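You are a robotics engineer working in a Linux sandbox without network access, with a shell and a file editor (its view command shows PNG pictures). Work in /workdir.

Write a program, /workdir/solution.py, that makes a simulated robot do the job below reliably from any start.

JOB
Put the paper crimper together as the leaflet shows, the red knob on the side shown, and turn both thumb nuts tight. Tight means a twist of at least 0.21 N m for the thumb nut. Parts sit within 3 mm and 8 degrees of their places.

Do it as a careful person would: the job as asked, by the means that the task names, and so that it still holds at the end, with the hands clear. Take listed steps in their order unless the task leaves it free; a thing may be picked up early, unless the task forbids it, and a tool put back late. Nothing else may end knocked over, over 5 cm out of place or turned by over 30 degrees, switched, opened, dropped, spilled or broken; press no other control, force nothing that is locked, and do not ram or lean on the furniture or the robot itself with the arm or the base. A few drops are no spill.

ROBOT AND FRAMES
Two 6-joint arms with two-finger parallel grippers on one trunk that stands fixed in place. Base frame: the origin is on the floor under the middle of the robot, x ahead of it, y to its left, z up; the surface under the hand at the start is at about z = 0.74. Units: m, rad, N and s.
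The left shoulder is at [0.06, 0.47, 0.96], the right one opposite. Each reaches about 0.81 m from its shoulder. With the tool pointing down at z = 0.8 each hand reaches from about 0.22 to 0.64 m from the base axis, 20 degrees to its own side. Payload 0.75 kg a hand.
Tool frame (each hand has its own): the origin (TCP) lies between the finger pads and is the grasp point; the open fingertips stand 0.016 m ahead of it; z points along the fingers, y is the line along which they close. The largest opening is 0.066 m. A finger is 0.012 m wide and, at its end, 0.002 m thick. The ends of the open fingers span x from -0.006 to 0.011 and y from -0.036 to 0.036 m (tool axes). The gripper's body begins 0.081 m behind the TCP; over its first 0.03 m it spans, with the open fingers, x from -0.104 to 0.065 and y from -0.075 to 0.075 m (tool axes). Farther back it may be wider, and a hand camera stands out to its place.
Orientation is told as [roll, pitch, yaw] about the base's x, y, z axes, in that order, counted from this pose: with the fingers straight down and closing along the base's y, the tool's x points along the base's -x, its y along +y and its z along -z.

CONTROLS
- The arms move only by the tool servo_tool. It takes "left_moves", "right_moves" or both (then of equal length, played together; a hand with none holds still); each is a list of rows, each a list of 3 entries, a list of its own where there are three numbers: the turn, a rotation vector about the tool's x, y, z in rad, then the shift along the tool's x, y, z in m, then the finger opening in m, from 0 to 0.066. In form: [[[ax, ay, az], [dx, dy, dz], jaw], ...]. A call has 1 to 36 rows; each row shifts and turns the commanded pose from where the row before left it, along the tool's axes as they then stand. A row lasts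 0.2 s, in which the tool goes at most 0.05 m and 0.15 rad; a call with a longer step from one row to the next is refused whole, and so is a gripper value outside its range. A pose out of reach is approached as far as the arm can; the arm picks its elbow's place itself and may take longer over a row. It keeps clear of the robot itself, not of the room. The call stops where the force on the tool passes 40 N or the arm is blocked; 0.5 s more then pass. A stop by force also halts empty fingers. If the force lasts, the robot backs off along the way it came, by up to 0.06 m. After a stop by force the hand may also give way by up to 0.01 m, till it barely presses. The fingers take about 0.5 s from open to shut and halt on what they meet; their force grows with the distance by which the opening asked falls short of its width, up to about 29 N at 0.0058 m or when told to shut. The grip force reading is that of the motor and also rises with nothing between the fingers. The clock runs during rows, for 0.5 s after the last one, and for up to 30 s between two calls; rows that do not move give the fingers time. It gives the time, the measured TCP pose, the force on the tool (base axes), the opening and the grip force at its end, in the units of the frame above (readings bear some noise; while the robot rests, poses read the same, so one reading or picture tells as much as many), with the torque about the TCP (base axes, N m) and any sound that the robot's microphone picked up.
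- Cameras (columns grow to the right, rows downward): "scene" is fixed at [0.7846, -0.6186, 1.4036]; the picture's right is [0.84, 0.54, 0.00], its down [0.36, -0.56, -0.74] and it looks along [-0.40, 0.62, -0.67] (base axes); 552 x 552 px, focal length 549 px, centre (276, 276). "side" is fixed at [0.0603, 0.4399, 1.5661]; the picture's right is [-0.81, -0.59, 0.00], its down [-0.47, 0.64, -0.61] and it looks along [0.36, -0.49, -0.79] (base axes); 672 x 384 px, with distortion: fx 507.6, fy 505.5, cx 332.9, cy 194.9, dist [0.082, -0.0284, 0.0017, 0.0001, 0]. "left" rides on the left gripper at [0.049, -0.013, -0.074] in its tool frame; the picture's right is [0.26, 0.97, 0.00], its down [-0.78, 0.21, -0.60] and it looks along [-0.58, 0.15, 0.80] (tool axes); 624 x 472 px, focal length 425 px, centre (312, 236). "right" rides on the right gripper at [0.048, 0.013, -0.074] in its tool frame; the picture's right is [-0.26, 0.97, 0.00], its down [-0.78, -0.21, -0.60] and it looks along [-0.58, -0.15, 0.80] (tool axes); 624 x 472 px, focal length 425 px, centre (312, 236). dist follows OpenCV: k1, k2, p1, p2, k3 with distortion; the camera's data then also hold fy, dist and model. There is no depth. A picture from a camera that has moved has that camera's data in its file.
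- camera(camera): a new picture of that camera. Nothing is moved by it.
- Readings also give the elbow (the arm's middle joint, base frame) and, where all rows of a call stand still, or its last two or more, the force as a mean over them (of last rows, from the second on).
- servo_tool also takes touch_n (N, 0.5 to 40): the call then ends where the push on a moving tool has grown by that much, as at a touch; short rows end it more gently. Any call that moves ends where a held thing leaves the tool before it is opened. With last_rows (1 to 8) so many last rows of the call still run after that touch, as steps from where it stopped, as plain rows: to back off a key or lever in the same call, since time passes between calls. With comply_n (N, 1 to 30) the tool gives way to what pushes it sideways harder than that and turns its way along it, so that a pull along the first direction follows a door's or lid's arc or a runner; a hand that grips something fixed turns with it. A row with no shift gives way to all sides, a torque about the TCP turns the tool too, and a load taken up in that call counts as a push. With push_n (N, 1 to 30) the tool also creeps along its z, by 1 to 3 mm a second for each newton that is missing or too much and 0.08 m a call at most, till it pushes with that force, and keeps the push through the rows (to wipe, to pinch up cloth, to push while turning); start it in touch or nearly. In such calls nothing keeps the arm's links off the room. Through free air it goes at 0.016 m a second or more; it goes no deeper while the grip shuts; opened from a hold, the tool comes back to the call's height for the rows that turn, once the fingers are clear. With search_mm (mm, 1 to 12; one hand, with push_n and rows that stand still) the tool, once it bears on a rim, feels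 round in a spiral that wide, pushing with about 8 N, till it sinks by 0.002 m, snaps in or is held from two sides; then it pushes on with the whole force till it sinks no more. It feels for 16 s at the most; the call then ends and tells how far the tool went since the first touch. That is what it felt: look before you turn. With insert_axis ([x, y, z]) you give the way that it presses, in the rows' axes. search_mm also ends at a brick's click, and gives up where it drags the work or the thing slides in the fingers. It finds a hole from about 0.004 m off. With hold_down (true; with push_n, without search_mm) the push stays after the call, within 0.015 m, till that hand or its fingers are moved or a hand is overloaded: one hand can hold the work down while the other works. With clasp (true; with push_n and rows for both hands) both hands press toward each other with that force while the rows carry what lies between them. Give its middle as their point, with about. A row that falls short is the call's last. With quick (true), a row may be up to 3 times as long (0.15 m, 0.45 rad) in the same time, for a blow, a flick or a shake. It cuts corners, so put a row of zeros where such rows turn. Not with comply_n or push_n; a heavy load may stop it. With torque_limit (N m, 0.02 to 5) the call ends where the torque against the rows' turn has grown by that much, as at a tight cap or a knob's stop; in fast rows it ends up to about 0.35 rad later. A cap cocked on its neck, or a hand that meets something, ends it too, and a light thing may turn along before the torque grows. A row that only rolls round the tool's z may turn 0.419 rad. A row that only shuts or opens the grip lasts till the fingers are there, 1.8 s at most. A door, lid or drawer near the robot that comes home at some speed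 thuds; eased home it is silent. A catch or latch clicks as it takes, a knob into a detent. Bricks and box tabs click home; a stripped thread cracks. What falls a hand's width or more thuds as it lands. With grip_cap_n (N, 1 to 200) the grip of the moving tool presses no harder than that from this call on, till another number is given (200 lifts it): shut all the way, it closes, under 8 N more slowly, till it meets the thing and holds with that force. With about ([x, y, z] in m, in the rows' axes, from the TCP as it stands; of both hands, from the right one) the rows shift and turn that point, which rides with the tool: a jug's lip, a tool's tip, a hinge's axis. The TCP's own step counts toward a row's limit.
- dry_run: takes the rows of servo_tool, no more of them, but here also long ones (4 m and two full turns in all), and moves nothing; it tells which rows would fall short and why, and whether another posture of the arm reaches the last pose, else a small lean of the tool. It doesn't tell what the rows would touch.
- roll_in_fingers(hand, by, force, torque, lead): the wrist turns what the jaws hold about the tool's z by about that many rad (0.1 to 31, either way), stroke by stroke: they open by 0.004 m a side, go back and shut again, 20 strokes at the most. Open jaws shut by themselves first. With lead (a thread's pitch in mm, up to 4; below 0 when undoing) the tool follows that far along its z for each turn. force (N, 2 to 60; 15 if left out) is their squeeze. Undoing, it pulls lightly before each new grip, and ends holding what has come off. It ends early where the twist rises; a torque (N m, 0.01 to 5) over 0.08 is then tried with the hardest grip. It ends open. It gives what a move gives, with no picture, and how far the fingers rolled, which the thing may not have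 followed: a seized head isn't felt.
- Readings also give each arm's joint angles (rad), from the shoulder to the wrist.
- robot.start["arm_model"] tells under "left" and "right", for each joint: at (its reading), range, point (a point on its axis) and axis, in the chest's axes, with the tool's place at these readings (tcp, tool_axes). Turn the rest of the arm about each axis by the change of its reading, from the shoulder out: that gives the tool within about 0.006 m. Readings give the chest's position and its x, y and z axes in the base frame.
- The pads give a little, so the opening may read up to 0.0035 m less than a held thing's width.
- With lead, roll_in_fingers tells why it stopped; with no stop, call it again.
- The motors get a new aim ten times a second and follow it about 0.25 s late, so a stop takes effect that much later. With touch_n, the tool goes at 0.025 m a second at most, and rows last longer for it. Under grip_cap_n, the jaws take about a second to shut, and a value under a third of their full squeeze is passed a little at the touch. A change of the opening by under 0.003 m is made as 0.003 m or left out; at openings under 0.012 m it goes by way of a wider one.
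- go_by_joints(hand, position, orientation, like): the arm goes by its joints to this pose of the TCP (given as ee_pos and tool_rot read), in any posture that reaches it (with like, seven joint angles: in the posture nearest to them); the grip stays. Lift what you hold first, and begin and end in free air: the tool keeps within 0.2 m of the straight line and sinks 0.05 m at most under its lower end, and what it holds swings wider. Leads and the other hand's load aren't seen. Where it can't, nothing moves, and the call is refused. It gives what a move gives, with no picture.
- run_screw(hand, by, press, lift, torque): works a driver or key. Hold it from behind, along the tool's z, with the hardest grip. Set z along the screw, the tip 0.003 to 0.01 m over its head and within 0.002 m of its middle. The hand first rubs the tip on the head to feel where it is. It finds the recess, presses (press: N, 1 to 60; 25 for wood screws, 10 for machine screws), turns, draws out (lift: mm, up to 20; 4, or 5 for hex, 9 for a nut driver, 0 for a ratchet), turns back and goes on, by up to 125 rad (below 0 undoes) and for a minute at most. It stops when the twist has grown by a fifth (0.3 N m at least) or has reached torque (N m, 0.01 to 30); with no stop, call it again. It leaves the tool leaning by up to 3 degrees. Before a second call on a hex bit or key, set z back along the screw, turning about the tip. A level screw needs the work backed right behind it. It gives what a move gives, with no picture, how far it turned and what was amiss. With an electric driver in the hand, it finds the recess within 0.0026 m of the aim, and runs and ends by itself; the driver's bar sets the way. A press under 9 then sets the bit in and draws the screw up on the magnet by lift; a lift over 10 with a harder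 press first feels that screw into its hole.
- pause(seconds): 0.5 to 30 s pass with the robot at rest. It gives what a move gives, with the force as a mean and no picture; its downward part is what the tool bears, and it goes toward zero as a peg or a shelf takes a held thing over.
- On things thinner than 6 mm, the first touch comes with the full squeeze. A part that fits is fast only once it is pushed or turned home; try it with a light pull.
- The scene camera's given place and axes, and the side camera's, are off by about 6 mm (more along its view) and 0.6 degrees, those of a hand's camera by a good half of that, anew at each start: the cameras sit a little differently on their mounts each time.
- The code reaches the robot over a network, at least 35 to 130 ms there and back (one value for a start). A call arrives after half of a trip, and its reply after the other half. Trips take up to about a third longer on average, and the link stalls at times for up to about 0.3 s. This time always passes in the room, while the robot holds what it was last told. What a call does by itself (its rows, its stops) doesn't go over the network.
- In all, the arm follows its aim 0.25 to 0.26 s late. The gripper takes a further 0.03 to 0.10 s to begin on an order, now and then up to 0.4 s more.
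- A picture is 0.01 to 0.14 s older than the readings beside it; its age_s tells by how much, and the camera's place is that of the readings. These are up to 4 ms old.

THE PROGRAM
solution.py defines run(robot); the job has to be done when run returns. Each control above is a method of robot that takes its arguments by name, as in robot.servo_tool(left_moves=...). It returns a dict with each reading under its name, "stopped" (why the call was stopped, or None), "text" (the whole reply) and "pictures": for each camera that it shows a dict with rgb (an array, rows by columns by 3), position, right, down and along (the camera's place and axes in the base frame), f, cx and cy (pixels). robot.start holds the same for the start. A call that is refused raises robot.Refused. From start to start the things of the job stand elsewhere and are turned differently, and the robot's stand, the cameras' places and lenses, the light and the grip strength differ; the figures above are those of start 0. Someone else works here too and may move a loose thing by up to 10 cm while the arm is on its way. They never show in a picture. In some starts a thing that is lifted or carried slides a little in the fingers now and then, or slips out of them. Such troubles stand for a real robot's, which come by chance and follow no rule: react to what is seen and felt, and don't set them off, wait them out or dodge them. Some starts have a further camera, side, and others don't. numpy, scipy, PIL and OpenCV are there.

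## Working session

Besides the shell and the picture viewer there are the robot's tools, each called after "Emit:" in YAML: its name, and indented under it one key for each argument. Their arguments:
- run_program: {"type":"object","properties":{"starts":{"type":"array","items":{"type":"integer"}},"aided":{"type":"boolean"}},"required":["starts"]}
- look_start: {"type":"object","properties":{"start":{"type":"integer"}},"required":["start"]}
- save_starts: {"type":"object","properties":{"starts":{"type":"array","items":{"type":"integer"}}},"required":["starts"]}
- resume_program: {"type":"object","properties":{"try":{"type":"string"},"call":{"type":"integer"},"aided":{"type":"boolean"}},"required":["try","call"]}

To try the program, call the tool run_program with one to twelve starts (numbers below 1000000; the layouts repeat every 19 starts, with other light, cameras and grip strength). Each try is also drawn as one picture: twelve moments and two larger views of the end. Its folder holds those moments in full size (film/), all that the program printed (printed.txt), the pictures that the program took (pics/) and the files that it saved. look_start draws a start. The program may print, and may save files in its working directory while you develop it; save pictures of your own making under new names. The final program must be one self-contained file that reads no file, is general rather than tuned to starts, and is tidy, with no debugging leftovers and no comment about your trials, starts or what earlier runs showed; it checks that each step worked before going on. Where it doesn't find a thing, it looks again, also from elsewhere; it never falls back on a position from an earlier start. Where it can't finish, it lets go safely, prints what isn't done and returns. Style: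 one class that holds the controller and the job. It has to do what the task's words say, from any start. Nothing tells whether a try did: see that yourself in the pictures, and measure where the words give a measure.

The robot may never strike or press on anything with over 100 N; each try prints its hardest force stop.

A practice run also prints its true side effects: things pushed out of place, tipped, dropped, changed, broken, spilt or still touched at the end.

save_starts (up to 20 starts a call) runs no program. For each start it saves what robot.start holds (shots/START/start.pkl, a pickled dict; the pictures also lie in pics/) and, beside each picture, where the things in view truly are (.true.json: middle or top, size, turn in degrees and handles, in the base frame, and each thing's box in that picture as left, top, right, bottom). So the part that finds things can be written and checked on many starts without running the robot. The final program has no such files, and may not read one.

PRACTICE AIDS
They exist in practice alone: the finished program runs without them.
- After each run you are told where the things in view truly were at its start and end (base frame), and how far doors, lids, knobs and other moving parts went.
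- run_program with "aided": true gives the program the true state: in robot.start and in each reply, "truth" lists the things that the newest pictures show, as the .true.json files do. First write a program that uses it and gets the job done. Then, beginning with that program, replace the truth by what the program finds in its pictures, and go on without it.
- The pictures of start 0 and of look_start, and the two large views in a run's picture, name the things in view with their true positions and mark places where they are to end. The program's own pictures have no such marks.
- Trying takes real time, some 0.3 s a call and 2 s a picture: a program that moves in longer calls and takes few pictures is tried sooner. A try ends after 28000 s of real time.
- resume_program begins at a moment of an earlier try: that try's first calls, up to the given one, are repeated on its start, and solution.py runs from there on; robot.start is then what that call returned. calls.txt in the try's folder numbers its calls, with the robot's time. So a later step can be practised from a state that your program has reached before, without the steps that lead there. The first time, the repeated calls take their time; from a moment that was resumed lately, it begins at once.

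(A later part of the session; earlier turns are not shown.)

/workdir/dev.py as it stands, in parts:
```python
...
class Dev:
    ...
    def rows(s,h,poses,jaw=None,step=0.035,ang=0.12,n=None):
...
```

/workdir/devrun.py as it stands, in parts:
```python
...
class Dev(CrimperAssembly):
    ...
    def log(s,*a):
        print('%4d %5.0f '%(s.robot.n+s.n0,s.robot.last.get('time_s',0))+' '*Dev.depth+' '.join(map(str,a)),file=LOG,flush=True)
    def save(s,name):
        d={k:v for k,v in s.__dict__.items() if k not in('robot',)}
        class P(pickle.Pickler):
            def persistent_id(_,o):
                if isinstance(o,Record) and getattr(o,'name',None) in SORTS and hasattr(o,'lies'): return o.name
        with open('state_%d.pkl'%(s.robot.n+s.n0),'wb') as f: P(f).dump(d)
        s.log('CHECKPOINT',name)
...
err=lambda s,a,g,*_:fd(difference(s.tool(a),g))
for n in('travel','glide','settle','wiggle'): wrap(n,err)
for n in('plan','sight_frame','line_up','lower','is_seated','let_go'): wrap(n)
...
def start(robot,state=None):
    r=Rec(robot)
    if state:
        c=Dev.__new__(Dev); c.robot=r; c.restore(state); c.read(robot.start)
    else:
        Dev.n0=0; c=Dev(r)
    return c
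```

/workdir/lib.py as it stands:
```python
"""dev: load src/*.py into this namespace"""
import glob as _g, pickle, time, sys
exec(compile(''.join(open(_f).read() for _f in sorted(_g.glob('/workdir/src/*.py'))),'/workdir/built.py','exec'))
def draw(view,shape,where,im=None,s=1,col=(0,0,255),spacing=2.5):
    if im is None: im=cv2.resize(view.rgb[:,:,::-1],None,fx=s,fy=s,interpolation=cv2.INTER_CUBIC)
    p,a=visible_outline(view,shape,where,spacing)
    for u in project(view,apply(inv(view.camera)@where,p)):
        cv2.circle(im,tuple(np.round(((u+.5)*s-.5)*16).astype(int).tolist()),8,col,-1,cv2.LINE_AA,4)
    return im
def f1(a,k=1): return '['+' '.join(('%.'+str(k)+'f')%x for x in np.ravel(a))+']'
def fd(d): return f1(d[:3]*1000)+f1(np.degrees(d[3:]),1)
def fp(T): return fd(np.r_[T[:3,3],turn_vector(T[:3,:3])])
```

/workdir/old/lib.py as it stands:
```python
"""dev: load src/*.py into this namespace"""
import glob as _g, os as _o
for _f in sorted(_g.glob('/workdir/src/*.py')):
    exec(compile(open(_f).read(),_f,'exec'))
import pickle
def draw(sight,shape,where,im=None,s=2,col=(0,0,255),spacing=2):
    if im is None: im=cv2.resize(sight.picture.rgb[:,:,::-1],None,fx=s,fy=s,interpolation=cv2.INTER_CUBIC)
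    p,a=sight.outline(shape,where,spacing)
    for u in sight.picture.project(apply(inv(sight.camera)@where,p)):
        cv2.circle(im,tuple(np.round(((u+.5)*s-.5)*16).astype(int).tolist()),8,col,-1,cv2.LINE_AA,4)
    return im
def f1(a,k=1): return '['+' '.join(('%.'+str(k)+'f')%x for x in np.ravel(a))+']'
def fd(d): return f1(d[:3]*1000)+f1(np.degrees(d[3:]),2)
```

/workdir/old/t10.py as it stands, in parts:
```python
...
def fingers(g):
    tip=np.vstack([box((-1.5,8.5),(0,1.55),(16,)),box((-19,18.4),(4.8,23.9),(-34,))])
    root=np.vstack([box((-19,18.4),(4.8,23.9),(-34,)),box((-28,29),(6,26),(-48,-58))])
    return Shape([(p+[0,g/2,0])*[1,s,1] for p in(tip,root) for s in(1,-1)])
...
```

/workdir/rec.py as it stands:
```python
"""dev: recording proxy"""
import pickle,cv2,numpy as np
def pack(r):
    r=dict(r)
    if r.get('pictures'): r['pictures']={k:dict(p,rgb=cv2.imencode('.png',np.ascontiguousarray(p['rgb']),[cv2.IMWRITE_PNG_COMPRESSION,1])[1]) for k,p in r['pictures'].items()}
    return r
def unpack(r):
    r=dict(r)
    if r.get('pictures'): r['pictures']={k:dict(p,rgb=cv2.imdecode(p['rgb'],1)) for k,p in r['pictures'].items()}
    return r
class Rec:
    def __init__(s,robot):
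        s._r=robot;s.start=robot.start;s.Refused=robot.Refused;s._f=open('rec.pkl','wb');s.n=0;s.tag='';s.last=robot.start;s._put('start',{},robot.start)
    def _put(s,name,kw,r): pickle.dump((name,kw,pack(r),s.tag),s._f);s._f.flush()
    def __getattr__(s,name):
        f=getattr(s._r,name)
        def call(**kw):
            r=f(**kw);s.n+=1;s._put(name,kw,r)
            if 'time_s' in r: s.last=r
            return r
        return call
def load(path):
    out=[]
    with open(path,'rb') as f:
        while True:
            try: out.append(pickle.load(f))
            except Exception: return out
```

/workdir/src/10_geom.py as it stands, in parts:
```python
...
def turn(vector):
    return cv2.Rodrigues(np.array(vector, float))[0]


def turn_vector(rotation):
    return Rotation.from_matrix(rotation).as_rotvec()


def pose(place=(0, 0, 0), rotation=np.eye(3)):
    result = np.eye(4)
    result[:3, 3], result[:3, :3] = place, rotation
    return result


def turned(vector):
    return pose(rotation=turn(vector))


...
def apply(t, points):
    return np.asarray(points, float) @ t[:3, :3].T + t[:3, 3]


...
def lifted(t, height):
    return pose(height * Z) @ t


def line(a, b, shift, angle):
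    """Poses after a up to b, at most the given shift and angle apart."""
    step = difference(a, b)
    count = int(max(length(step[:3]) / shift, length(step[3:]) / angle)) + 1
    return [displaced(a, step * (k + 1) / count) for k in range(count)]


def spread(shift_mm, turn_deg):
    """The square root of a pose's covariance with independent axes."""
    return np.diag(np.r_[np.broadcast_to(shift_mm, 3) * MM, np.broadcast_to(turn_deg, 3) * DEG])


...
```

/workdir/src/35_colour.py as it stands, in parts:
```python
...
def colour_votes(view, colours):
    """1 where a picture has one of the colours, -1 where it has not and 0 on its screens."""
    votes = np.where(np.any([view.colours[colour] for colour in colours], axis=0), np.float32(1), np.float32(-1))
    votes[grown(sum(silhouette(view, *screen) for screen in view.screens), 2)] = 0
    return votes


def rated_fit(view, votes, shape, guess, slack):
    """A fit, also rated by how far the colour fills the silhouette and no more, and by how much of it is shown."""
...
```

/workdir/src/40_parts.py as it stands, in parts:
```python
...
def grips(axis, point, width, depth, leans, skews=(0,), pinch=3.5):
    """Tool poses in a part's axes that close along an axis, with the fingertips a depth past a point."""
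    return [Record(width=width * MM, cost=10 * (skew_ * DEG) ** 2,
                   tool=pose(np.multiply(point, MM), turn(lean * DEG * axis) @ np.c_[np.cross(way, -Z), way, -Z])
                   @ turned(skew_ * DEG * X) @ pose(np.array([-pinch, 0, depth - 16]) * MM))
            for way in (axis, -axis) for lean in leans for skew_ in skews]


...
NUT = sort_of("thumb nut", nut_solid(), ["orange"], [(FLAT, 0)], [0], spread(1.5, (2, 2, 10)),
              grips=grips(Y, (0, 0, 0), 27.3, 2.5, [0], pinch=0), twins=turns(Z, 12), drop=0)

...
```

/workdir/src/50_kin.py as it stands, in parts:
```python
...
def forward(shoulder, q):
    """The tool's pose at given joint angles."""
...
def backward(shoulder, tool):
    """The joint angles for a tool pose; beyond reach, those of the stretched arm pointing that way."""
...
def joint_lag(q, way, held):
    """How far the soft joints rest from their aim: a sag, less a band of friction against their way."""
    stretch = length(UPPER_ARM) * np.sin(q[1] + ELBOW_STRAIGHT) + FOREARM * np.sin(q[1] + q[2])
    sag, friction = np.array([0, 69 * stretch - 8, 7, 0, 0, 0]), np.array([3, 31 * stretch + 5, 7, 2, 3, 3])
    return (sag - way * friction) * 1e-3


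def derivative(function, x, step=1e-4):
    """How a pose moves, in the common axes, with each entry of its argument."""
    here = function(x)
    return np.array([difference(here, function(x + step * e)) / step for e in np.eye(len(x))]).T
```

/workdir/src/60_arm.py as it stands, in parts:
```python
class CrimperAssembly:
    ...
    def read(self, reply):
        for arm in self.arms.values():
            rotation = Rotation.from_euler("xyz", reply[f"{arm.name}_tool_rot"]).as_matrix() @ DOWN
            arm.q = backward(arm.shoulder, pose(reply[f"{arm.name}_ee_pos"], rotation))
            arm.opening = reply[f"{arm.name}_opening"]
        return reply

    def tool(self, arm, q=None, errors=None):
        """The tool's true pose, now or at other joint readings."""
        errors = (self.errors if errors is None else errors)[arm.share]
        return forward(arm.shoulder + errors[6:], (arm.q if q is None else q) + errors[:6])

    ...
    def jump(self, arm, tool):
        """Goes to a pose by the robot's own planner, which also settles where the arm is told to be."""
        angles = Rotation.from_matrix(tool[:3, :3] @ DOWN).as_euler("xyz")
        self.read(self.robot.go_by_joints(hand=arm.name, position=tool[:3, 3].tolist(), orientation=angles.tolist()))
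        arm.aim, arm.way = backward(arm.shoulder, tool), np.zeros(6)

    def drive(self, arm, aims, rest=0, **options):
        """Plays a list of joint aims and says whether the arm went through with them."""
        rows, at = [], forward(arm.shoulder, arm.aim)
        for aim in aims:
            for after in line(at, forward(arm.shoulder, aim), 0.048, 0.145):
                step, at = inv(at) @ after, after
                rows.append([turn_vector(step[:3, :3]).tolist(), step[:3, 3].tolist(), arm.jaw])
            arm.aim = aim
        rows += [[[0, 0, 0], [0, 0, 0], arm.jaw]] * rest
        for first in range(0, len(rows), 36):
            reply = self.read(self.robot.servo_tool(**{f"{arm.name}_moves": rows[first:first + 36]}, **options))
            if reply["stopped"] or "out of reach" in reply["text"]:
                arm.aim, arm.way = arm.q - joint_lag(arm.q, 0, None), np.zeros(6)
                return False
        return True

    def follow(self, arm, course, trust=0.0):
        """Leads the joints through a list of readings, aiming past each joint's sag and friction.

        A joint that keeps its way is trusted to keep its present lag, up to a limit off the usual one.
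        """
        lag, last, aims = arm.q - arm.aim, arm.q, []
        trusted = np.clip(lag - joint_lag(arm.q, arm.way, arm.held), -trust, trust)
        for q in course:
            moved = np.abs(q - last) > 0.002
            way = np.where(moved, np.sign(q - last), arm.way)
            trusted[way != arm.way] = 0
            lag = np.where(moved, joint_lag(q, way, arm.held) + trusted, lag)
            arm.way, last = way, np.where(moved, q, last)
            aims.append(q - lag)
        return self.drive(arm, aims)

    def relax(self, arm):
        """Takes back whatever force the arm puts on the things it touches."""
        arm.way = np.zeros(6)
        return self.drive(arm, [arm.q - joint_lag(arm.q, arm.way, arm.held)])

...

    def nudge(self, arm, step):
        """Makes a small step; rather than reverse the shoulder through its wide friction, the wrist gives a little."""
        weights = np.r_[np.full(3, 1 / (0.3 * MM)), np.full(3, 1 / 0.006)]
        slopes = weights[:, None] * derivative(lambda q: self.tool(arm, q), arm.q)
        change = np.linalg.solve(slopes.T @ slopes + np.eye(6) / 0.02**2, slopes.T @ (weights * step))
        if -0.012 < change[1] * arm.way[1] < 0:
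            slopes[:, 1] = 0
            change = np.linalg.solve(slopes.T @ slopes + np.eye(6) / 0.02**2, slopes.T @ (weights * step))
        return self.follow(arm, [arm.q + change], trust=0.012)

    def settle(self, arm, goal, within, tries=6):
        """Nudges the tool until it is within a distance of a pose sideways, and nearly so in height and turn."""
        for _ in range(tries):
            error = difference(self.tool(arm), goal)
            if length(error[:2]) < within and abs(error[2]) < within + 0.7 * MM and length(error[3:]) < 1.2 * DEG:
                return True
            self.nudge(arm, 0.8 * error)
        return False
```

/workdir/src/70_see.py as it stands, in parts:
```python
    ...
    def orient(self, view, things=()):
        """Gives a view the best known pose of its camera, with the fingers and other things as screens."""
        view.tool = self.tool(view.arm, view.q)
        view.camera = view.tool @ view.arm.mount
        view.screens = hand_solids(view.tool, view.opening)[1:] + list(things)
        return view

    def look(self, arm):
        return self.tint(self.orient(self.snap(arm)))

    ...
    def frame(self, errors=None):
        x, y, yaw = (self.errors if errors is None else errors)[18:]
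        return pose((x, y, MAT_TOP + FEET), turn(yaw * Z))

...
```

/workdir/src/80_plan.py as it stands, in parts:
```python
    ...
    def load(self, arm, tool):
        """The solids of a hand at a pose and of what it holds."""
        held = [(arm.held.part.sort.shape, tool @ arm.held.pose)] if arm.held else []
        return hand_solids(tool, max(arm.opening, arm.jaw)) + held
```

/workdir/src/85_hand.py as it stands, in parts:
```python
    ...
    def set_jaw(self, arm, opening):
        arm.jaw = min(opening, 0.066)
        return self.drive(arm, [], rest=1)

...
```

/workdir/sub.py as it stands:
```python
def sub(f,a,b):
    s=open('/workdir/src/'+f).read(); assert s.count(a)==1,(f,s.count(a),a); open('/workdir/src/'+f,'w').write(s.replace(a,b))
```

```bash
cd /workdir
cat > t2.py <<'EOF'
from sub import sub
sub('60_arm.py','''                arm.aim, arm.way = arm.q - joint_lag(arm.q, 0, None), np.zeros(6)
''','''                arm.aim, arm.way = arm.q - (0 if reply["stopped"] else joint_lag(arm.q, 0, None)), np.zeros(6)
''')
sub('60_arm.py','def follow(self, arm, course, trust=0.0):','def follow(self, arm, course, trust=0.0, **options):')
sub('60_arm.py','return self.drive(arm, aims)','return self.drive(arm, aims, **options)')
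sub('60_arm.py','''            arm.opening = reply[f"{arm.name}_opening"]
''','''            arm.opening, arm.twist = reply[f"{arm.name}_opening"], -rotation[:, 2] @ reply[f"{arm.name}_wrist_torque"]
''')
s=open('src/60_arm.py').read()
a=s.index('    def nudge('); b=s.index('    def settle')
s=s[:a]+'''    def joint_step(self, arm, step, shoulder):
        """The change of the joints for a small step; if the shoulder is to rest, the wrist gives a little instead."""
        weights = np.r_[np.full(3, 1 / (0.3 * MM)), np.full(3, 1 / 0.006)]
        slopes = weights[:, None] * derivative(lambda q: self.tool(arm, q), arm.q) * [1, shoulder, 1, 1, 1, 1]
        return np.linalg.solve(slopes.T @ slopes + np.eye(6) / 0.02**2, slopes.T @ (weights * step))

    def nudge(self, arm, step):
        """Makes a small step, if possible without reversing the shoulder through its wide friction."""
        change = self.joint_step(arm, step, shoulder=True)
        if -0.012 < change[1] * arm.way[1] < 0:
            change = self.joint_step(arm, step, shoulder=False)
        return self.follow(arm, [arm.q + change], trust=0.012)

'''+s[b:]
open('src/60_arm.py','w').write(s)
sub('40_parts.py','grips=grips(Y, (0, 0, 0), 27.3, 2.5, [0], pinch=0)','grips=grips(Y, (0, 0, 0), 27.3, 0.5, [0], pinch=2.8)')
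EOF
./py t2.py
cat > src/87_nut.py <<'EOF'

    # Turning the nuts

    def orbit(self, arm, roll, **options):
        """Turns the wrist to a roll, about the axis of the nut between the fingers."""
        pivot, course = inv(NUT.grips[0].tool)[:3, 3], []
        for angle in np.linspace(arm.q[5], roll, int(abs(roll - arm.q[5]) / 0.12) + 2)[1:]:
            q = np.r_[arm.q[:5], angle]
            shift = apply(self.tool(arm), pivot) - apply(self.tool(arm, q), pivot)
            course.append(q + self.joint_step(arm, np.r_[shift, 0, 0, 0], shoulder=False))
        return self.follow(arm, course, **options)

    def sight_nut(self, part):
        """Finds a nut on its stud from close by, and moves the frame's place along with it."""
        view = self.orient(self.look(part.arm))
        found = rated_fit(view, colour_votes(view, NUT.colours), NUT.shape, part.pose, spread((2, 2, 1.5), (0, 0, 12)))
        if found.good:
            part.pose = found.pose
        return found.good

    def grip_nut(self, part):
        """Closes the fingers on a nut's flats, at the start of a stroke."""
        arm = part.arm
        if not self.sight_nut(part):
            return False
        tools = [part.pose @ twin @ NUT.grips[0].tool for twin in NUT.twins]
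        self.settle(arm, max(tools, key=lambda tool: tool[:3, 0] @ self.tool(arm)[:3, 0]), 1.0 * MM, tries=3)
        self.relax(arm)
        self.set_jaw(arm, 0)
        return abs(arm.opening - NUT.grips[0].width) < 3 * MM
EOF
cat > solution.py <<'EOF'
import sys; sys.path.insert(0,'/workdir')
from devrun import *
def run(robot):
    c=start(robot,'/workdir/runs/024_start6/state_249.pkl')
    p=c.parts[8]; a=p.arm; R=c.robot
    def show(tag):
        c.log(tag,f1((inv(c.frame())@c.tool(a))[:3,3]*1000), f1((a.q-a.aim)*1000,0),'q5 %.3f'%a.q[5],'jaw %.1f'%(a.opening*1000),'T %.2f'%a.twist,'nut',fp(inv(c.frame())@p.pose))
    c.relax(a); total=0; a.held=None; p.pose=c.frame()@lifted(p.seat,.0045)
    for k in range(12):
        c.set_jaw(a,.040)
        c.orbit(a,-1.83); c.grip_nut(p); show('grip')
        q=a.q[5]; ok=c.orbit(a,q+7*np.pi/6,torque_limit=.12); total+=a.q[5]-q; show('turn')
        p.pose=p.pose@turned(-(a.q[5]-q)*Z)
        if not ok: break
    c.save('stop'); c.log(total)
    c.relax(a); show('relax')
    for k in range(14):
        c.follow(a,[a.q]) if 0 else c.drive(a,[a.aim+[0,0,0,0,0,.04]]); show('inch')
        if a.twist>.36: break
EOF
sed -i "s/for n in('travel','glide','settle','wiggle'): wrap(n,err)/for n in('travel','glide','settle','wiggle'): wrap(n,err)\nwrap('sight_nut',lambda s,p:fp(inv(s.frame())@p.pose))/" devrun.py
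```

```text
(no output)
```

Emit:
resume_program:
  try: "024_start6"
  call: 249

```text
start 6: the program ran to its end; ended at 615 s after 122 calls; force stops 0; side effects: none; picture: runs/027_start6/film.png
truly, at the start (base frame, m): roller with red knob middle [0.519, -0.3, 0.777], turned -90.0 degrees; plain roller middle [0.604, -0.285, 0.777], turned -90.0 degrees; brass spacer block middle [0.332, -0.039, 0.758], turned -100.0 degrees; nylon pressure block middle [0.334, -0.118, 0.757], turned 180.0 degrees; brass spacer block middle [0.363, -0.282, 0.758], turned -43.0 degrees; nylon pressure block middle [0.349, 0.13, 0.757], turned -60.0 degrees; crimper bridge middle [0.6, 0.235, 0.761], turned -90.0 degrees; feed plate middle [0.505, 0.285, 0.762], turned -90.0 degrees; thumb nut middle [0.353, 0.347, 0.756], turned -125.0 degrees; thumb nut middle [0.385, -0.382, 0.756], turned -8.0 degrees; crimper frame middle [0.518, -0.025, 0.808], turned -90.0 degrees; crimper project board middle [0.5, -0.025, 0.759], turned -90.0 degrees
truly, at the end (base frame, m): roller with red knob middle [0.439, -0.032, 0.791], turned -94.0 degrees; plain roller middle [0.44, -0.017, 0.823], turned -94.0 degrees; brass spacer block middle [0.444, 0.041, 0.806], turned -94.0 degrees; nylon pressure block middle [0.444, 0.041, 0.837], turned -94.0 degrees; crimper bridge middle [0.441, -0.017, 0.85], turned -94.0 degrees; feed plate middle [0.387, -0.014, 0.797], turned -94.0 degrees; thumb nut middle [0.427, 0.041, 0.864], turned -101.0 degrees; thumb nut middle [0.385, -0.382, 0.756], turned -8.0 degrees; crimper frame middle [0.423, -0.016, 0.808], turned -94.0 degrees; crimper project board middle [0.5, -0.025, 0.759], turned -90.0 degrees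; crimper leaflet middle [0.837, -0.023, 0.873], turned -93.0 degrees
```

```bash
cd /workdir && W=140 ./lg 6 . | grep -v -e set_jaw -e ^right -e ^chest -e sight_nut -e settle | sed 's/\(turn.*\)nut.*/\1/;s/\(inch.*\)nut.*/\1/'
```

```text
/workdir/runs/027_start6
 258   376 grip [-15.4 62.6 130.0] [1 30 13 -1 -6 1] q5 -1.881 jaw 26.1 T -0.01 nut [-17.6 58.6 115.6][0.0 0.0 -0.1]
 259   384 turn [-20.5 57.9 129.5] [2 30 14 -5 -4 -6] q5 1.772 jaw 25.4 T 0.07 
 266   395 grip [-15.2 62.9 128.9] [1 27 15 -0 -12 1] q5 -1.792 jaw 26.9 T 0.03 nut [-17.2 60.1 114.9][0.0 0.0 144.7]
 267   404 turn [-20.0 58.9 129.1] [3 30 8 -5 3 1] q5 1.868 jaw 26.9 T 0.05 
 274   415 grip [-15.5 61.6 130.3] [-1 31 7 -3 1 1] q5 -1.791 jaw 25.0 T -0.01 nut [-17.0 60.2 114.4][0.0 0.0 -65.0]
 275   426 turn [-17.7 59.8 130.1] [6 33 3 0 -0 -2] q5 1.867 jaw 25.0 T 0.05 
 283   438 grip [-14.6 62.7 130.4] [1 30 4 -3 5 9] q5 -1.900 jaw 26.1 T -0.00 nut [-16.1 60.5 113.8][0.0 0.0 91.4]
 284   449 turn [-17.8 59.3 130.1] [4 36 -6 -1 6 -3] q5 1.756 jaw 25.7 T 0.04 
 292   461 grip [-13.1 61.7 134.4] [0 29 -0 2 8 2] q5 -1.883 jaw 26.5 T -0.03 nut [-15.7 60.7 113.1][-0.0 -0.0 -119.8]
 293   471 turn [-12.5 61.3 134.0] [11 39 -18 9 12 -3] q5 1.773 jaw 26.5 T 0.04 
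 301   483 grip [-7.0 61.2 140.9] [0 30 -19 1 15 0] q5 -1.946 jaw 0.0 T 0.02 nut [-12.1 61.8 112.6][0.0 0.0 34.1]
 302   490 turn [-12.0 60.6 139.7] [5 31 -17 3 12 4] q5 1.717 jaw 0.0 T 0.02 
 310   503 grip [-4.8 58.1 142.5] [1 30 -16 -1 9 10] q5 -1.939 jaw 0.0 T 0.03 nut [-12.0 61.8 112.9][-0.0 -0.0 -175.7]
 311   509 turn [-7.9 55.8 143.4] [6 35 -29 -2 14 3] q5 1.724 jaw 0.0 T -0.01 
 319   521 grip [-4.6 56.4 142.7] [1 33 -30 0 17 9] q5 -1.945 jaw 0.0 T 0.01 nut [-12.1 61.7 112.8][0.0 0.0 -25.5]
 320   528 turn [-9.7 55.4 142.7] [4 37 -37 0 20 0] q5 1.715 jaw 0.0 T -0.00 
 328   540 grip [-3.4 56.8 144.2] [0 33 -33 1 20 8] q5 -1.939 jaw 0.0 T 0.00 nut [-12.3 61.7 112.7][0.0 0.0 124.3]
 329   547 turn [-8.8 55.3 142.6] [5 46 -51 -3 28 8] q5 1.729 jaw 0.0 T 0.02 
 337   559 grip [-3.2 55.4 144.9] [1 35 -36 -4 19 10] q5 -1.936 jaw 0.0 T -0.01 nut [-12.0 61.7 112.6][0.0 0.0 -85.7]
 338   566 turn [-8.7 55.3 141.2] [5 48 -47 -2 25 9] q5 1.733 jaw 0.0 T 0.03 
 346   578 grip [-1.2 54.9 145.0] [1 41 -48 -1 26 11] q5 -1.931 jaw 0.0 T -0.03 nut [-12.0 61.6 112.3][0.0 0.0 64.1]
 347   585 turn [-7.8 56.3 141.4] [5 50 -53 0 29 8] q5 1.737 jaw 0.0 T -0.02 
 355   596 grip [-1.4 53.5 143.2] [1 47 -56 2 28 10] q5 -1.949 jaw 0.0 T 0.01 nut [-11.9 61.6 112.5][-0.0 -0.0 -145.1]
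 356   603 turn [-8.7 54.0 140.9] [4 57 -68 0 35 7] q5 1.718 jaw 0.0 T -0.04 
 356   603 CHECKPOINT stop
 356   603 43.94089677069415
 357   604 relax [-3.9 49.4 151.4] [1 58 -79 0 43 8] q5 1.726 jaw 0.0 T 0.01 nut [-11.9 61.6 112.5][0.0 0.0 4.8]
 358   605 inch [-3.8 49.2 147.3] [0 57 -64 1 28 8] q5 1.766 jaw 0.0 T 0.06 
 359   606 inch [-3.9 49.2 147.1] [1 59 -67 0 30 6] q5 1.804 jaw 0.0 T 0.03 
 360   607 inch [-3.4 49.0 150.8] [1 62 -85 1 45 4] q5 1.841 jaw 0.0 T 0.04 
 361   608 inch [-3.6 49.3 146.8] [1 62 -72 0 34 9] q5 1.886 jaw 0.0 T 0.02 
 362   608 inch [-3.7 49.3 146.7] [1 62 -72 -0 34 6] q5 1.923 jaw 0.0 T 0.05 
 363   609 inch [-3.6 49.7 147.6] [1 60 -70 1 35 6] q5 1.964 jaw 0.0 T 0.03 
 364   610 inch [-3.3 49.8 147.7] [3 61 -72 -2 36 9] q5 2.007 jaw 0.0 T -0.01 
 365   611 inch [-3.1 49.9 147.8] [3 63 -77 -1 39 8] q5 2.046 jaw 0.0 T -0.00 
 366   611 inch [-3.2 49.9 147.7] [3 62 -74 -2 37 8] q5 2.085 jaw 0.0 T 0.03 
 367   612 inch [-3.2 49.7 150.0] [3 61 -81 -2 43 8] q5 2.126 jaw 0.0 T -0.00 
 368   613 inch [-3.1 49.8 150.0] [3 62 -83 -1 44 8] q5 2.166 jaw 0.0 T 0.01 
 369   614 inch [-3.0 50.2 149.9] [3 62 -82 -1 45 11] q5 2.209 jaw 0.0 T 0.02 
 370   614 inch [-2.9 49.9 149.9] [3 61 -79 -1 41 6] q5 2.243 jaw 0.0 T 0.02 
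 371   615 inch [-2.8 50.1 149.9] [3 64 -86 0 47 11] q5 2.289 jaw 0.0 T 0.03 
```

```bash
cd /workdir && cat > solution.py <<'EOF'
import sys; sys.path.insert(0,'/workdir')
from devrun import *
def run(robot):
    c=start(robot); a=c.arms[1]; R=c.robot
    c.jump(c.arms[-1],pose((.24,-.42,1.0),DOWN))
    def show(tag): c.log(tag,f1(c.tool(a)[:3,3]*1000), f1((a.q-a.aim)*1000,0),f1(forward(a.shoulder,a.aim)[:3,3]*1000))
    T=pose((.41,.05,.93),DOWN)
    for mode in ('plain','torque','shifts'):
        c.jump(a,T); show(mode); home=a.aim.copy()
        for k in range(4):
            ph=np.linspace(0,2*np.pi,35)
            if mode=='shifts': aims=[home+[.004*np.sin(p),0,.004*(1-np.cos(p)),0,.01*np.sin(p),0] for p in ph]
            else: aims=[home+[.004*np.sin(p),0,.004*(1-np.cos(p)),0,.01*np.sin(p),-.6*(1-np.cos(p))] for p in ph]
            for _ in range(2): c.drive(a,aims,**({'torque_limit':.3} if mode=='torque' else {}))
            show(k)
    print(R.last['text'])
EOF
```

```text
(no output)
```

Emit:
run_program:
  starts: [6]

```text
start 6: the program ran to its end; ended at 187 s after 28 calls; force stops 0; side effects: none; picture: runs/028_start6/film.png
truly, at the start (base frame, m): roller with red knob middle [0.519, -0.3, 0.777], turned -90.0 degrees; plain roller middle [0.604, -0.285, 0.777], turned -90.0 degrees; brass spacer block middle [0.332, -0.039, 0.758], turned -100.0 degrees; nylon pressure block middle [0.334, -0.118, 0.757], turned 180.0 degrees; brass spacer block middle [0.363, -0.282, 0.758], turned -43.0 degrees; nylon pressure block middle [0.349, 0.13, 0.757], turned -60.0 degrees; crimper bridge middle [0.6, 0.235, 0.761], turned -90.0 degrees; feed plate middle [0.505, 0.285, 0.762], turned -90.0 degrees; thumb nut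 middle [0.353, 0.347, 0.756], turned -125.0 degrees; thumb nut middle [0.385, -0.382, 0.756], turned -8.0 degrees; crimper frame middle [0.518, -0.025, 0.808], turned -90.0 degrees; crimper project board middle [0.5, -0.025, 0.759], turned -90.0 degrees
truly, at the end (base frame, m): roller with red knob middle [0.519, -0.3, 0.777], turned -90.0 degrees; plain roller middle [0.604, -0.285, 0.777], turned -90.0 degrees; brass spacer block middle [0.332, -0.039, 0.758], turned -100.0 degrees; nylon pressure block middle [0.334, -0.118, 0.757], turned 180.0 degrees; brass spacer block middle [0.363, -0.282, 0.758], turned -43.0 degrees; nylon pressure block middle [0.349, 0.13, 0.757], turned -60.0 degrees; crimper bridge middle [0.6, 0.235, 0.761], turned -90.0 degrees; feed plate middle [0.505, 0.285, 0.762], turned -90.0 degrees; thumb nut middle [0.353, 0.347, 0.756], turned -125.0 degrees; thumb nut middle [0.385, -0.382, 0.756], turned -8.0 degrees; crimper frame middle [0.518, -0.025, 0.808], turned -90.0 degrees; crimper project board middle [0.5, -0.025, 0.759], turned -90.0 degrees; crimper leaflet middle [0.837, -0.023, 0.873], turned -93.0 degrees
time_s: 186.7
left_ee_pos: [0.4075, 0.0521, 0.9139]
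left_tool_rot: [0.024, 0.019, -0.002]
left_wrist_force: [6.1, -7.1, 2.1]
left_wrist_torque: [0.12, 0.18, 0.03]
left_opening: 0.0659
left_grasp_force: 0.1
left_joint angles: [0.878, 0.764, 0.0, 0.878, 0.0, 1.531, 0.874]
left_elbow: [0.2201, 0.2769, 1.135]
right_ee_pos: [0.2389, -0.42, 0.9978]
right_tool_rot: [-0.003, 0.009, 0.002]
right_wrist_force: [-0.1, -0.3, 0.2]
right_wrist_torque: [0.02, -0.01, 0.01]
right_opening: 0.0659
right_grasp_force: 0.0
right_joint angles: [0.272, -0.559, 0.0, 2.292, 0.0, 1.419, 0.271]
right_elbow: [-0.044, -0.499, 1.246]
left joints allow a turn about the tool's z of: [3.84, -2.094]
chest position: [0.0002, -0.0001, 0.9599]
chest axes: [[1.0, 0.0, 0.0], [0.0, 1.0, 0.0], [0.0, 0.0, 1.0]]
```

```bash
cd /workdir && W=140 ./lg 6 .; cat > t.py <<'EOF'
from off import *
R=load('runs/027_start6/rec.pkl')
for i in (9,10,17,18): 
    n,kw,r,_=R[i]; print(i,n,{k:(len(v),np.round(v[0][:2],5).tolist()) if k.endswith('moves') else v for k,v in kw.items()},[l for l in r['text'].split('\n') if not l.startswith(('left_','right_','time_s','chest'))])
EOF
./py t.py
```

```text
/workdir/runs/028_start6
   2     3 plain [407.1 51.5 921.9] [-2 7 15 -2 -2 1] [410.0 50.0 930.0]
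   4    18 0 [408.3 50.8 919.0] [-3 18 4 3 1 -9] [410.0 50.0 930.0]
   6    34 1 [407.7 50.1 918.1] [-5 18 6 4 -2 -9] [410.0 50.0 930.0]
   8    49 2 [406.5 49.9 915.9] [-6 18 14 2 -8 -6] [410.0 50.0 930.0]
  10    64 3 [406.8 48.2 917.9] [-7 21 3 1 -3 -9] [410.0 50.0 930.0]
  11    65 torque [408.5 50.4 916.2] [-2 21 8 1 -6 -3] [410.0 50.0 930.0]
  13    80 0 [407.6 49.6 917.7] [-4 18 7 2 -5 -2] [410.0 50.0 930.0]
  15    95 1 [407.1 50.2 917.4] [-4 20 5 1 1 -6] [410.0 50.0 930.0]
  17   110 2 [407.0 48.7 917.1] [-6 20 6 1 -6 -9] [410.0 50.0 930.0]
  19   125 3 [406.5 49.5 916.9] [-7 22 4 4 1 -12] [410.0 50.0 930.0]
  20   126 shifts [408.2 51.0 916.7] [-3 21 6 4 -0 -7] [410.0 50.0 930.0]
  22   141 0 [407.7 50.3 915.9] [-3 22 6 1 -2 -1] [410.0 50.0 930.0]
  24   156 1 [408.1 50.4 916.6] [-2 21 7 -1 -4 0] [410.0 50.0 930.0]
  26   172 2 [408.2 50.7 915.3] [-2 23 8 1 -4 -2] [410.0 50.0 930.0]
  28   187 3 [407.5 52.1 913.9] [-1 20 18 1 -7 1] [410.0 50.0 930.0]
9 servo_tool {'left_moves': (1, [[0, 0, 0], [0, 0, 0]])} ["left joints allow a turn about the tool's z of: [4.887, -1.047]"]
10 servo_tool {'left_moves': (31, [[0.00145, 0.00035, 0.12248], [1e-05, -0.00031, -0.0]]), 'torque_limit': 0.12} ["left joints allow a turn about the tool's z of: [1.222, -4.712]"]
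17 servo_tool {'left_moves': (1, [[0, 0, 0], [0, 0, 0]])} ["left joints allow a turn about the tool's z of: [4.712, -1.222]"]
18 servo_tool {'left_moves': (31, [[0.00151, 0.00023, 0.12257], [1e-05, -0.00031, -0.0]]), 'torque_limit': 0.12} ["left joints allow a turn about the tool's z of: [1.047, -4.887]"]
```

```bash
cd /workdir && cat > t2.py <<'EOF'
from sub import sub
sub('60_arm.py','''        rows, at = [], forward(arm.shoulder, arm.aim)
        for aim in aims:
            for after in line(at, forward(arm.shoulder, aim), 0.048, 0.145):
                step, at = inv(at) @ after, after
                rows.append([turn_vector(step[:3, :3]).tolist(), step[:3, 3].tolist(), arm.jaw])
            arm.aim = aim
''','''        rows = []
        for aim in aims:
            for after in line(arm.told, forward(arm.shoulder, aim), 0.048, 0.145):
                step = inv(arm.told) @ after
                spin, shift = turn_vector(step[:3, :3]).round(3), step[:3, 3].round(4)
                rows.append([spin.tolist(), shift.tolist(), arm.jaw])
                arm.told = arm.told @ pose(shift, turn(spin))
            arm.aim = aim
''')
sub('60_arm.py','''                arm.aim, arm.way = arm.q - (0 if reply["stopped"] else joint_lag(arm.q, 0, None)), np.zeros(6)
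''','''                self.rebase(arm, arm.q - (0 if reply["stopped"] else joint_lag(arm.q, 0, None)))
''')
sub('60_arm.py','''        arm.aim, arm.way = backward(arm.shoulder, tool), np.zeros(6)
''','''        self.rebase(arm, backward(arm.shoulder, tool))

    def rebase(self, arm, aim):
        """Notes where the robot now has an arm aimed."""
        arm.aim, arm.told, arm.way = aim, forward(arm.shoulder, aim), np.zeros(6)
''')
EOF
./py t2.py
cat > solution.py <<'EOF'
import sys; sys.path.insert(0,'/workdir')
from devrun import *
def run(robot):
    c=start(robot); a=c.arms[1]; R=c.robot
    c.jump(c.arms[-1],pose((.24,-.42,1.0),DOWN))
    def show(tag): c.log(tag,f1(c.tool(a)[:3,3]*1000), f1((a.q-a.aim)*1000,0),f1(forward(a.shoulder,a.aim)[:3,3]*1000))
    T=pose((.41,.05,.93),DOWN)
    c.jump(a,T); show('orbit'); home=a.aim.copy()
    for k in range(4):
        for _ in range(3): c.orbit(a,-1.83); c.orbit(a,1.83)
        c.drive(a,[home]); show(k)
    c.jump(a,T); show('jump')
EOF
```

```text
(no output)
```

Emit:
run_program:
  starts: [6]

```text
start 6: the program ran to its end; ended at 169 s after 31 calls; force stops 0; side effects: none; picture: runs/029_start6/film.png
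truly, at the start (base frame, m): roller with red knob middle [0.519, -0.3, 0.777], turned -90.0 degrees; plain roller middle [0.604, -0.285, 0.777], turned -90.0 degrees; brass spacer block middle [0.332, -0.039, 0.758], turned -100.0 degrees; nylon pressure block middle [0.334, -0.118, 0.757], turned 180.0 degrees; brass spacer block middle [0.363, -0.282, 0.758], turned -43.0 degrees; nylon pressure block middle [0.349, 0.13, 0.757], turned -60.0 degrees; crimper bridge middle [0.6, 0.235, 0.761], turned -90.0 degrees; feed plate middle [0.505, 0.285, 0.762], turned -90.0 degrees; thumb nut middle [0.353, 0.347, 0.756], turned -125.0 degrees; thumb nut middle [0.385, -0.382, 0.756], turned -8.0 degrees; crimper frame middle [0.518, -0.025, 0.808], turned -90.0 degrees; crimper project board middle [0.5, -0.025, 0.759], turned -90.0 degrees
truly, at the end (base frame, m): roller with red knob middle [0.519, -0.3, 0.777], turned -90.0 degrees; plain roller middle [0.604, -0.285, 0.777], turned -90.0 degrees; brass spacer block middle [0.332, -0.039, 0.758], turned -100.0 degrees; nylon pressure block middle [0.334, -0.118, 0.757], turned 180.0 degrees; brass spacer block middle [0.363, -0.282, 0.758], turned -43.0 degrees; nylon pressure block middle [0.349, 0.13, 0.757], turned -60.0 degrees; crimper bridge middle [0.6, 0.235, 0.761], turned -90.0 degrees; feed plate middle [0.505, 0.285, 0.762], turned -90.0 degrees; thumb nut middle [0.353, 0.347, 0.756], turned -125.0 degrees; thumb nut middle [0.385, -0.382, 0.756], turned -8.0 degrees; crimper frame middle [0.518, -0.025, 0.808], turned -90.0 degrees; crimper project board middle [0.5, -0.025, 0.759], turned -90.0 degrees; crimper leaflet middle [0.837, -0.023, 0.873], turned -93.0 degrees
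```

```bash
cd /workdir && W=140 ./lg 6 .
```

```text
/workdir/runs/029_start6
   2     3 orbit [406.8 51.6 922.0] [-2 -0 27 -1 -13 -0] [410.0 50.0 930.0]
   9    44 0 [407.7 49.9 921.7] [-3 18 -6 -2 10 3] [410.0 50.0 930.0]
  16    85 1 [407.4 51.4 914.9] [-2 19 15 -1 -6 8] [410.0 50.0 930.0]
  23   126 2 [407.3 50.4 915.1] [-3 20 13 -1 -8 6] [410.0 50.0 930.0]
  30   168 3 [407.0 51.7 913.6] [-3 18 23 2 -12 4] [410.0 50.0 930.0]
  31   169 jump [407.0 51.7 913.8] [-3 18 22 2 -11 2] [410.0 50.0 930.0]
```

```bash
cd /workdir
cat > solution.py <<'EOF'
import sys; sys.path.insert(0,'/workdir')
from devrun import *
def run(robot):
    c=start(robot,'/workdir/runs/024_start6/state_249.pkl')
    for a in c.arms.values(): c.rebase(a,a.aim)
    p=c.parts[8]; a=p.arm; R=c.robot
    def show(tag):
        c.log(tag,f1((inv(c.frame())@c.tool(a))[:3,3]*1000), f1((a.q-a.aim)*1000,0),'q5 %.3f'%a.q[5],'jaw %.1f'%(a.opening*1000),'T %.2f'%a.twist,'nut',fp(inv(c.frame())@p.pose))
    c.relax(a); total=0; a.held=None; p.pose=c.frame()@lifted(p.seat,.0045)
    for k in range(12):
        c.set_jaw(a,.040)
        c.orbit(a,-1.83)
        ok=c.grip_nut(p); show('grip')
        if not ok: return
        q=a.q[5]; ok=c.orbit(a,q+7*np.pi/6,torque_limit=.12); total+=a.q[5]-q; show('turn')
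        p.pose=p.pose@turned(-(a.q[5]-q)*Z)
        if not ok: break
    c.save('stop'); c.log(total)
    c.relax(a); show('relax')
    for k in range(14):
        c.drive(a,[a.aim+[0,0,0,0,0,.04]]); show('inch')
        if a.twist>.36: break
EOF
sed -i 's/-rotation\[:, 2\] @ reply/-rotation[:, 2] @ reply/' src/60_arm.py
```

```text
(no output)
```

Emit:
resume_program:
  try: "024_start6"
  call: 249

```text
start 6: the program ran to its end; ended at 607 s after 111 calls; force stops 0; side effects: crimper nut is still touched; picture: runs/030_start6/film.png
truly, at the start (base frame, m): roller with red knob middle [0.519, -0.3, 0.777], turned -90.0 degrees; plain roller middle [0.604, -0.285, 0.777], turned -90.0 degrees; brass spacer block middle [0.332, -0.039, 0.758], turned -100.0 degrees; nylon pressure block middle [0.334, -0.118, 0.757], turned 180.0 degrees; brass spacer block middle [0.363, -0.282, 0.758], turned -43.0 degrees; nylon pressure block middle [0.349, 0.13, 0.757], turned -60.0 degrees; crimper bridge middle [0.6, 0.235, 0.761], turned -90.0 degrees; feed plate middle [0.505, 0.285, 0.762], turned -90.0 degrees; thumb nut middle [0.353, 0.347, 0.756], turned -125.0 degrees; thumb nut middle [0.385, -0.382, 0.756], turned -8.0 degrees; crimper frame middle [0.518, -0.025, 0.808], turned -90.0 degrees; crimper project board middle [0.5, -0.025, 0.759], turned -90.0 degrees
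truly, at the end (base frame, m): roller with red knob middle [0.437, -0.027, 0.791], turned -88.0 degrees; plain roller middle [0.436, -0.013, 0.822], turned -88.0 degrees; brass spacer block middle [0.434, 0.046, 0.806], turned -88.0 degrees; nylon pressure block middle [0.434, 0.045, 0.836], turned -88.0 degrees; crimper bridge middle [0.436, -0.013, 0.849], turned -88.0 degrees; feed plate middle [0.382, -0.015, 0.797], turned -88.0 degrees; thumb nut middle [0.417, 0.045, 0.861], turned -153.0 degrees; thumb nut middle [0.385, -0.382, 0.756], turned -8.0 degrees; crimper frame middle [0.419, -0.013, 0.808], turned -88.0 degrees; crimper project board middle [0.5, -0.025, 0.759], turned -90.0 degrees; crimper leaflet middle [0.837, -0.023, 0.873], turned -93.0 degrees
```

```bash
cd /workdir && W=140 ./lg 6 . | grep -v -e set_jaw -e ^right -e ^chest -e sight_nut -e settle | sed 's/\(turn.*\)nut.*/\1/;s/\(inch.*\)nut.*/\1/;s/\]\[0.0.*//;s/\]\[-0.0.*//' | cut -c11-
```

```text
uns/030_start6
 grip [-15.5 62.6 129.0] [2 31 14 -3 -8 2] q5 -1.884 jaw 25.7 T 0.02 nut [-17.4 58.7 115.7
 turn [-21.2 57.3 128.9] [1 31 16 -8 -4 -3] q5 1.773 jaw 25.4 T 0.07 
 grip [-15.7 63.8 129.1] [2 28 18 -1 -8 2] q5 -1.783 jaw 26.9 T 0.02 nut [-18.0 59.4 115.0
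 turn [-22.2 58.2 128.9] [-1 28 19 -5 -4 -8] q5 1.868 jaw 26.9 T 0.07 
 grip [-16.8 61.9 129.9] [0 28 12 -1 -5 0] q5 -1.799 jaw 26.1 T -0.02 nut [-18.1 60.0 114.5
 turn [-20.8 58.9 129.4] [4 27 17 -2 -7 -14] q5 1.847 jaw 25.0 T 0.05 
 grip [-15.6 63.9 129.4] [3 31 7 -3 1 0] q5 -1.908 jaw 26.1 T 0.01 nut [-18.0 60.3 113.7
 turn [-21.4 59.0 129.3] [0 29 10 -6 -3 -13] q5 1.739 jaw 25.4 T 0.10 
 grip [-18.2 63.6 129.6] [1 30 8 -2 -3 -2] q5 -1.815 jaw 26.9 T 0.01 nut [-18.8 60.9 113.1
 turn [-21.9 60.7 129.0] [4 26 17 -1 -11 -13] q5 1.832 jaw 26.9 T 0.07 
 grip [-17.9 64.3 128.9] [0 30 6 -2 -0 -4] q5 -1.838 jaw 25.7 T -0.02 nut [-19.8 61.7 112.6
 turn [-23.4 61.0 128.5] [1 25 17 -2 -9 -10] q5 1.811 jaw 25.4 T 0.02 
 grip [-18.7 66.5 124.6] [2 32 4 -2 -2 -1] q5 -1.951 jaw 25.7 T 0.01 nut [-20.7 62.7 112.4
 turn [-24.9 61.9 124.6] [-0 26 15 -4 -8 -12] q5 1.697 jaw 25.4 T 0.01 
 grip [-20.2 65.8 131.2] [2 31 6 -3 4 2] q5 -1.851 jaw 26.9 T 0.01 nut [-21.9 63.7 111.6
 turn [-23.8 62.7 130.7] [4 25 18 -2 -15 -12] q5 1.797 jaw 26.9 T 0.03 
 grip [-20.1 67.6 124.2] [3 30 12 -0 -4 3] q5 -1.876 jaw 25.7 T 0.04 nut [-21.6 63.9 110.9
 turn [-25.2 62.5 124.1] [1 27 18 -5 -11 -11] q5 1.772 jaw 25.4 T 0.10 
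 grip [-20.5 68.1 124.2] [0 29 15 0 -7 -1] q5 -1.977 jaw 26.1 T 0.02 nut [-21.9 64.3 110.4
 turn [-25.5 62.2 123.9] [2 27 19 -8 -10 -11] q5 1.672 jaw 25.4 T 0.12 
 grip [-21.4 66.6 123.5] [2 26 13 -1 -11 0] q5 -1.909 jaw 26.9 T -0.02 nut [-22.2 64.1 109.7
 !! stopped in row 9 (left hand): the torque grew by the amount asked; the commanded pose is now the measured one ["left joints al
 turn [-20.4 65.5 123.4] [0 0 0 0 0 0] q5 -1.069 jaw 26.9 T -0.13 
 CHECKPOINT stop
 37.32906106620164
 relax [-20.3 65.4 123.5] [-0 30 5 1 1 -9] q5 -1.078 jaw 26.9 T -0.07 nut [-22.2 64.1 109.7
 inch [-20.4 65.4 123.6] [-0 30 6 -0 1 -35] q5 -1.064 jaw 26.9 T 0.15 
 inch [-20.4 65.4 123.6] [-0 30 7 1 0 -33] q5 -1.022 jaw 26.9 T 0.17 
 inch [-20.4 65.3 123.6] [-1 30 6 1 0 -34] q5 -0.983 jaw 26.9 T 0.17 
 inch [-20.4 65.3 123.6] [-1 29 7 1 -1 -39] q5 -0.948 jaw 26.9 T 0.23 
 inch [-20.4 65.2 123.6] [-0 30 6 0 0 -36] q5 -0.905 jaw 26.9 T 0.17 
 inch [-20.4 65.1 123.6] [-1 30 6 0 -0 -37] q5 -0.866 jaw 26.9 T 0.24 
 inch [-20.4 65.1 123.6] [-0 29 8 -0 -2 -34] q5 -0.823 jaw 26.9 T 0.22 
 inch [-20.4 65.0 123.6] [-1 29 8 -0 -3 -33] q5 -0.781 jaw 26.9 T 0.18 
 inch [-20.6 64.9 123.6] [-1 28 9 1 -4 -40] q5 -0.749 jaw 26.9 T 0.20 
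 inch [-20.6 64.8 123.6] [-2 30 6 2 -1 -41] q5 -0.710 jaw 26.9 T 0.21 
 inch [-20.6 64.8 123.6] [-1 28 9 1 -4 -39] q5 -0.668 jaw 26.9 T 0.12 
 inch [-20.6 64.6 123.6] [-1 28 9 0 -5 -30] q5 -0.619 jaw 26.9 T 0.08 
 inch [-20.7 64.6 123.6] [-2 29 7 1 -2 -32] q5 -0.581 jaw 26.9 T 0.05 
 inch [-20.6 64.5 123.6] [-2 28 9 1 -5 -33] q5 -0.542 jaw 26.9 T 0.10 
```

```bash
cd /workdir && ls runs/030_start6/*.pkl; N=$(ls runs/030_start6 | grep state_ | sed 's/[^0-9]//g'); cat > solution.py <<EOF
import sys; sys.path.insert(0,'/workdir')
from devrun import *
def run(robot):
    c=start(robot,'/workdir/runs/030_start6/state_$N.pkl')
    p=c.parts[8]; a=p.arm; R=c.robot
    def show(tag):
        tw=a.twist; t=R.camera(camera='scene').get('truth',[])
        c.log(f1((inv(c.frame())@c.tool(a))[:3,3]*1000), f1((a.q-a.aim)*1000,0),'q5 %.1f'%np.degrees(a.q[5]),'jaw %.1f'%(a.opening*1000),'T %.2f'%tw,[(x['name'][-3:],x['centre'][2],x['yaw']) for x in t if 'frame' in x['name'] or 'nut' in x['name'] and x['centre'][2]>.8])
    c.relax(a); show('relax')
    for k in range(14):
        c.drive(a,[a.aim+[0,0,0,0,0,.1]],rest=4); show('inch')
        if a.twist>.45: break
EOF
echo $N
```

```text
runs/030_start6/rec.pkl
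runs/030_start6/state_345.pkl
345
```

Emit:
resume_program:
  try: "030_start6"
  call: 345
  aided: true

```text
start 6: the program ran to its end; ended at 619 s after 30 calls; force stops 0; side effects: crimper nut is still touched; picture: runs/031_start6/film.png
truly, at the start (base frame, m): roller with red knob middle [0.519, -0.3, 0.777], turned -90.0 degrees; plain roller middle [0.604, -0.285, 0.777], turned -90.0 degrees; brass spacer block middle [0.332, -0.039, 0.758], turned -100.0 degrees; nylon pressure block middle [0.334, -0.118, 0.757], turned 180.0 degrees; brass spacer block middle [0.363, -0.282, 0.758], turned -43.0 degrees; nylon pressure block middle [0.349, 0.13, 0.757], turned -60.0 degrees; crimper bridge middle [0.6, 0.235, 0.761], turned -90.0 degrees; feed plate middle [0.505, 0.285, 0.762], turned -90.0 degrees; thumb nut middle [0.353, 0.347, 0.756], turned -125.0 degrees; thumb nut middle [0.385, -0.382, 0.756], turned -8.0 degrees; crimper frame middle [0.518, -0.025, 0.808], turned -90.0 degrees; crimper project board middle [0.5, -0.025, 0.759], turned -90.0 degrees
truly, at the end (base frame, m): roller with red knob middle [0.437, -0.027, 0.791], turned -88.0 degrees; plain roller middle [0.437, -0.013, 0.822], turned -88.0 degrees; brass spacer block middle [0.434, 0.046, 0.806], turned -88.0 degrees; nylon pressure block middle [0.435, 0.045, 0.836], turned -88.0 degrees; crimper bridge middle [0.436, -0.013, 0.849], turned -88.0 degrees; feed plate middle [0.382, -0.014, 0.797], turned -88.0 degrees; thumb nut middle [0.417, 0.045, 0.861], turned 180.0 degrees; thumb nut middle [0.385, -0.382, 0.756], turned -8.0 degrees; crimper frame middle [0.419, -0.013, 0.808], turned -88.0 degrees; crimper project board middle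 [0.5, -0.025, 0.759], turned -90.0 degrees; crimper leaflet middle [0.837, -0.023, 0.873], turned -93.0 degrees
```

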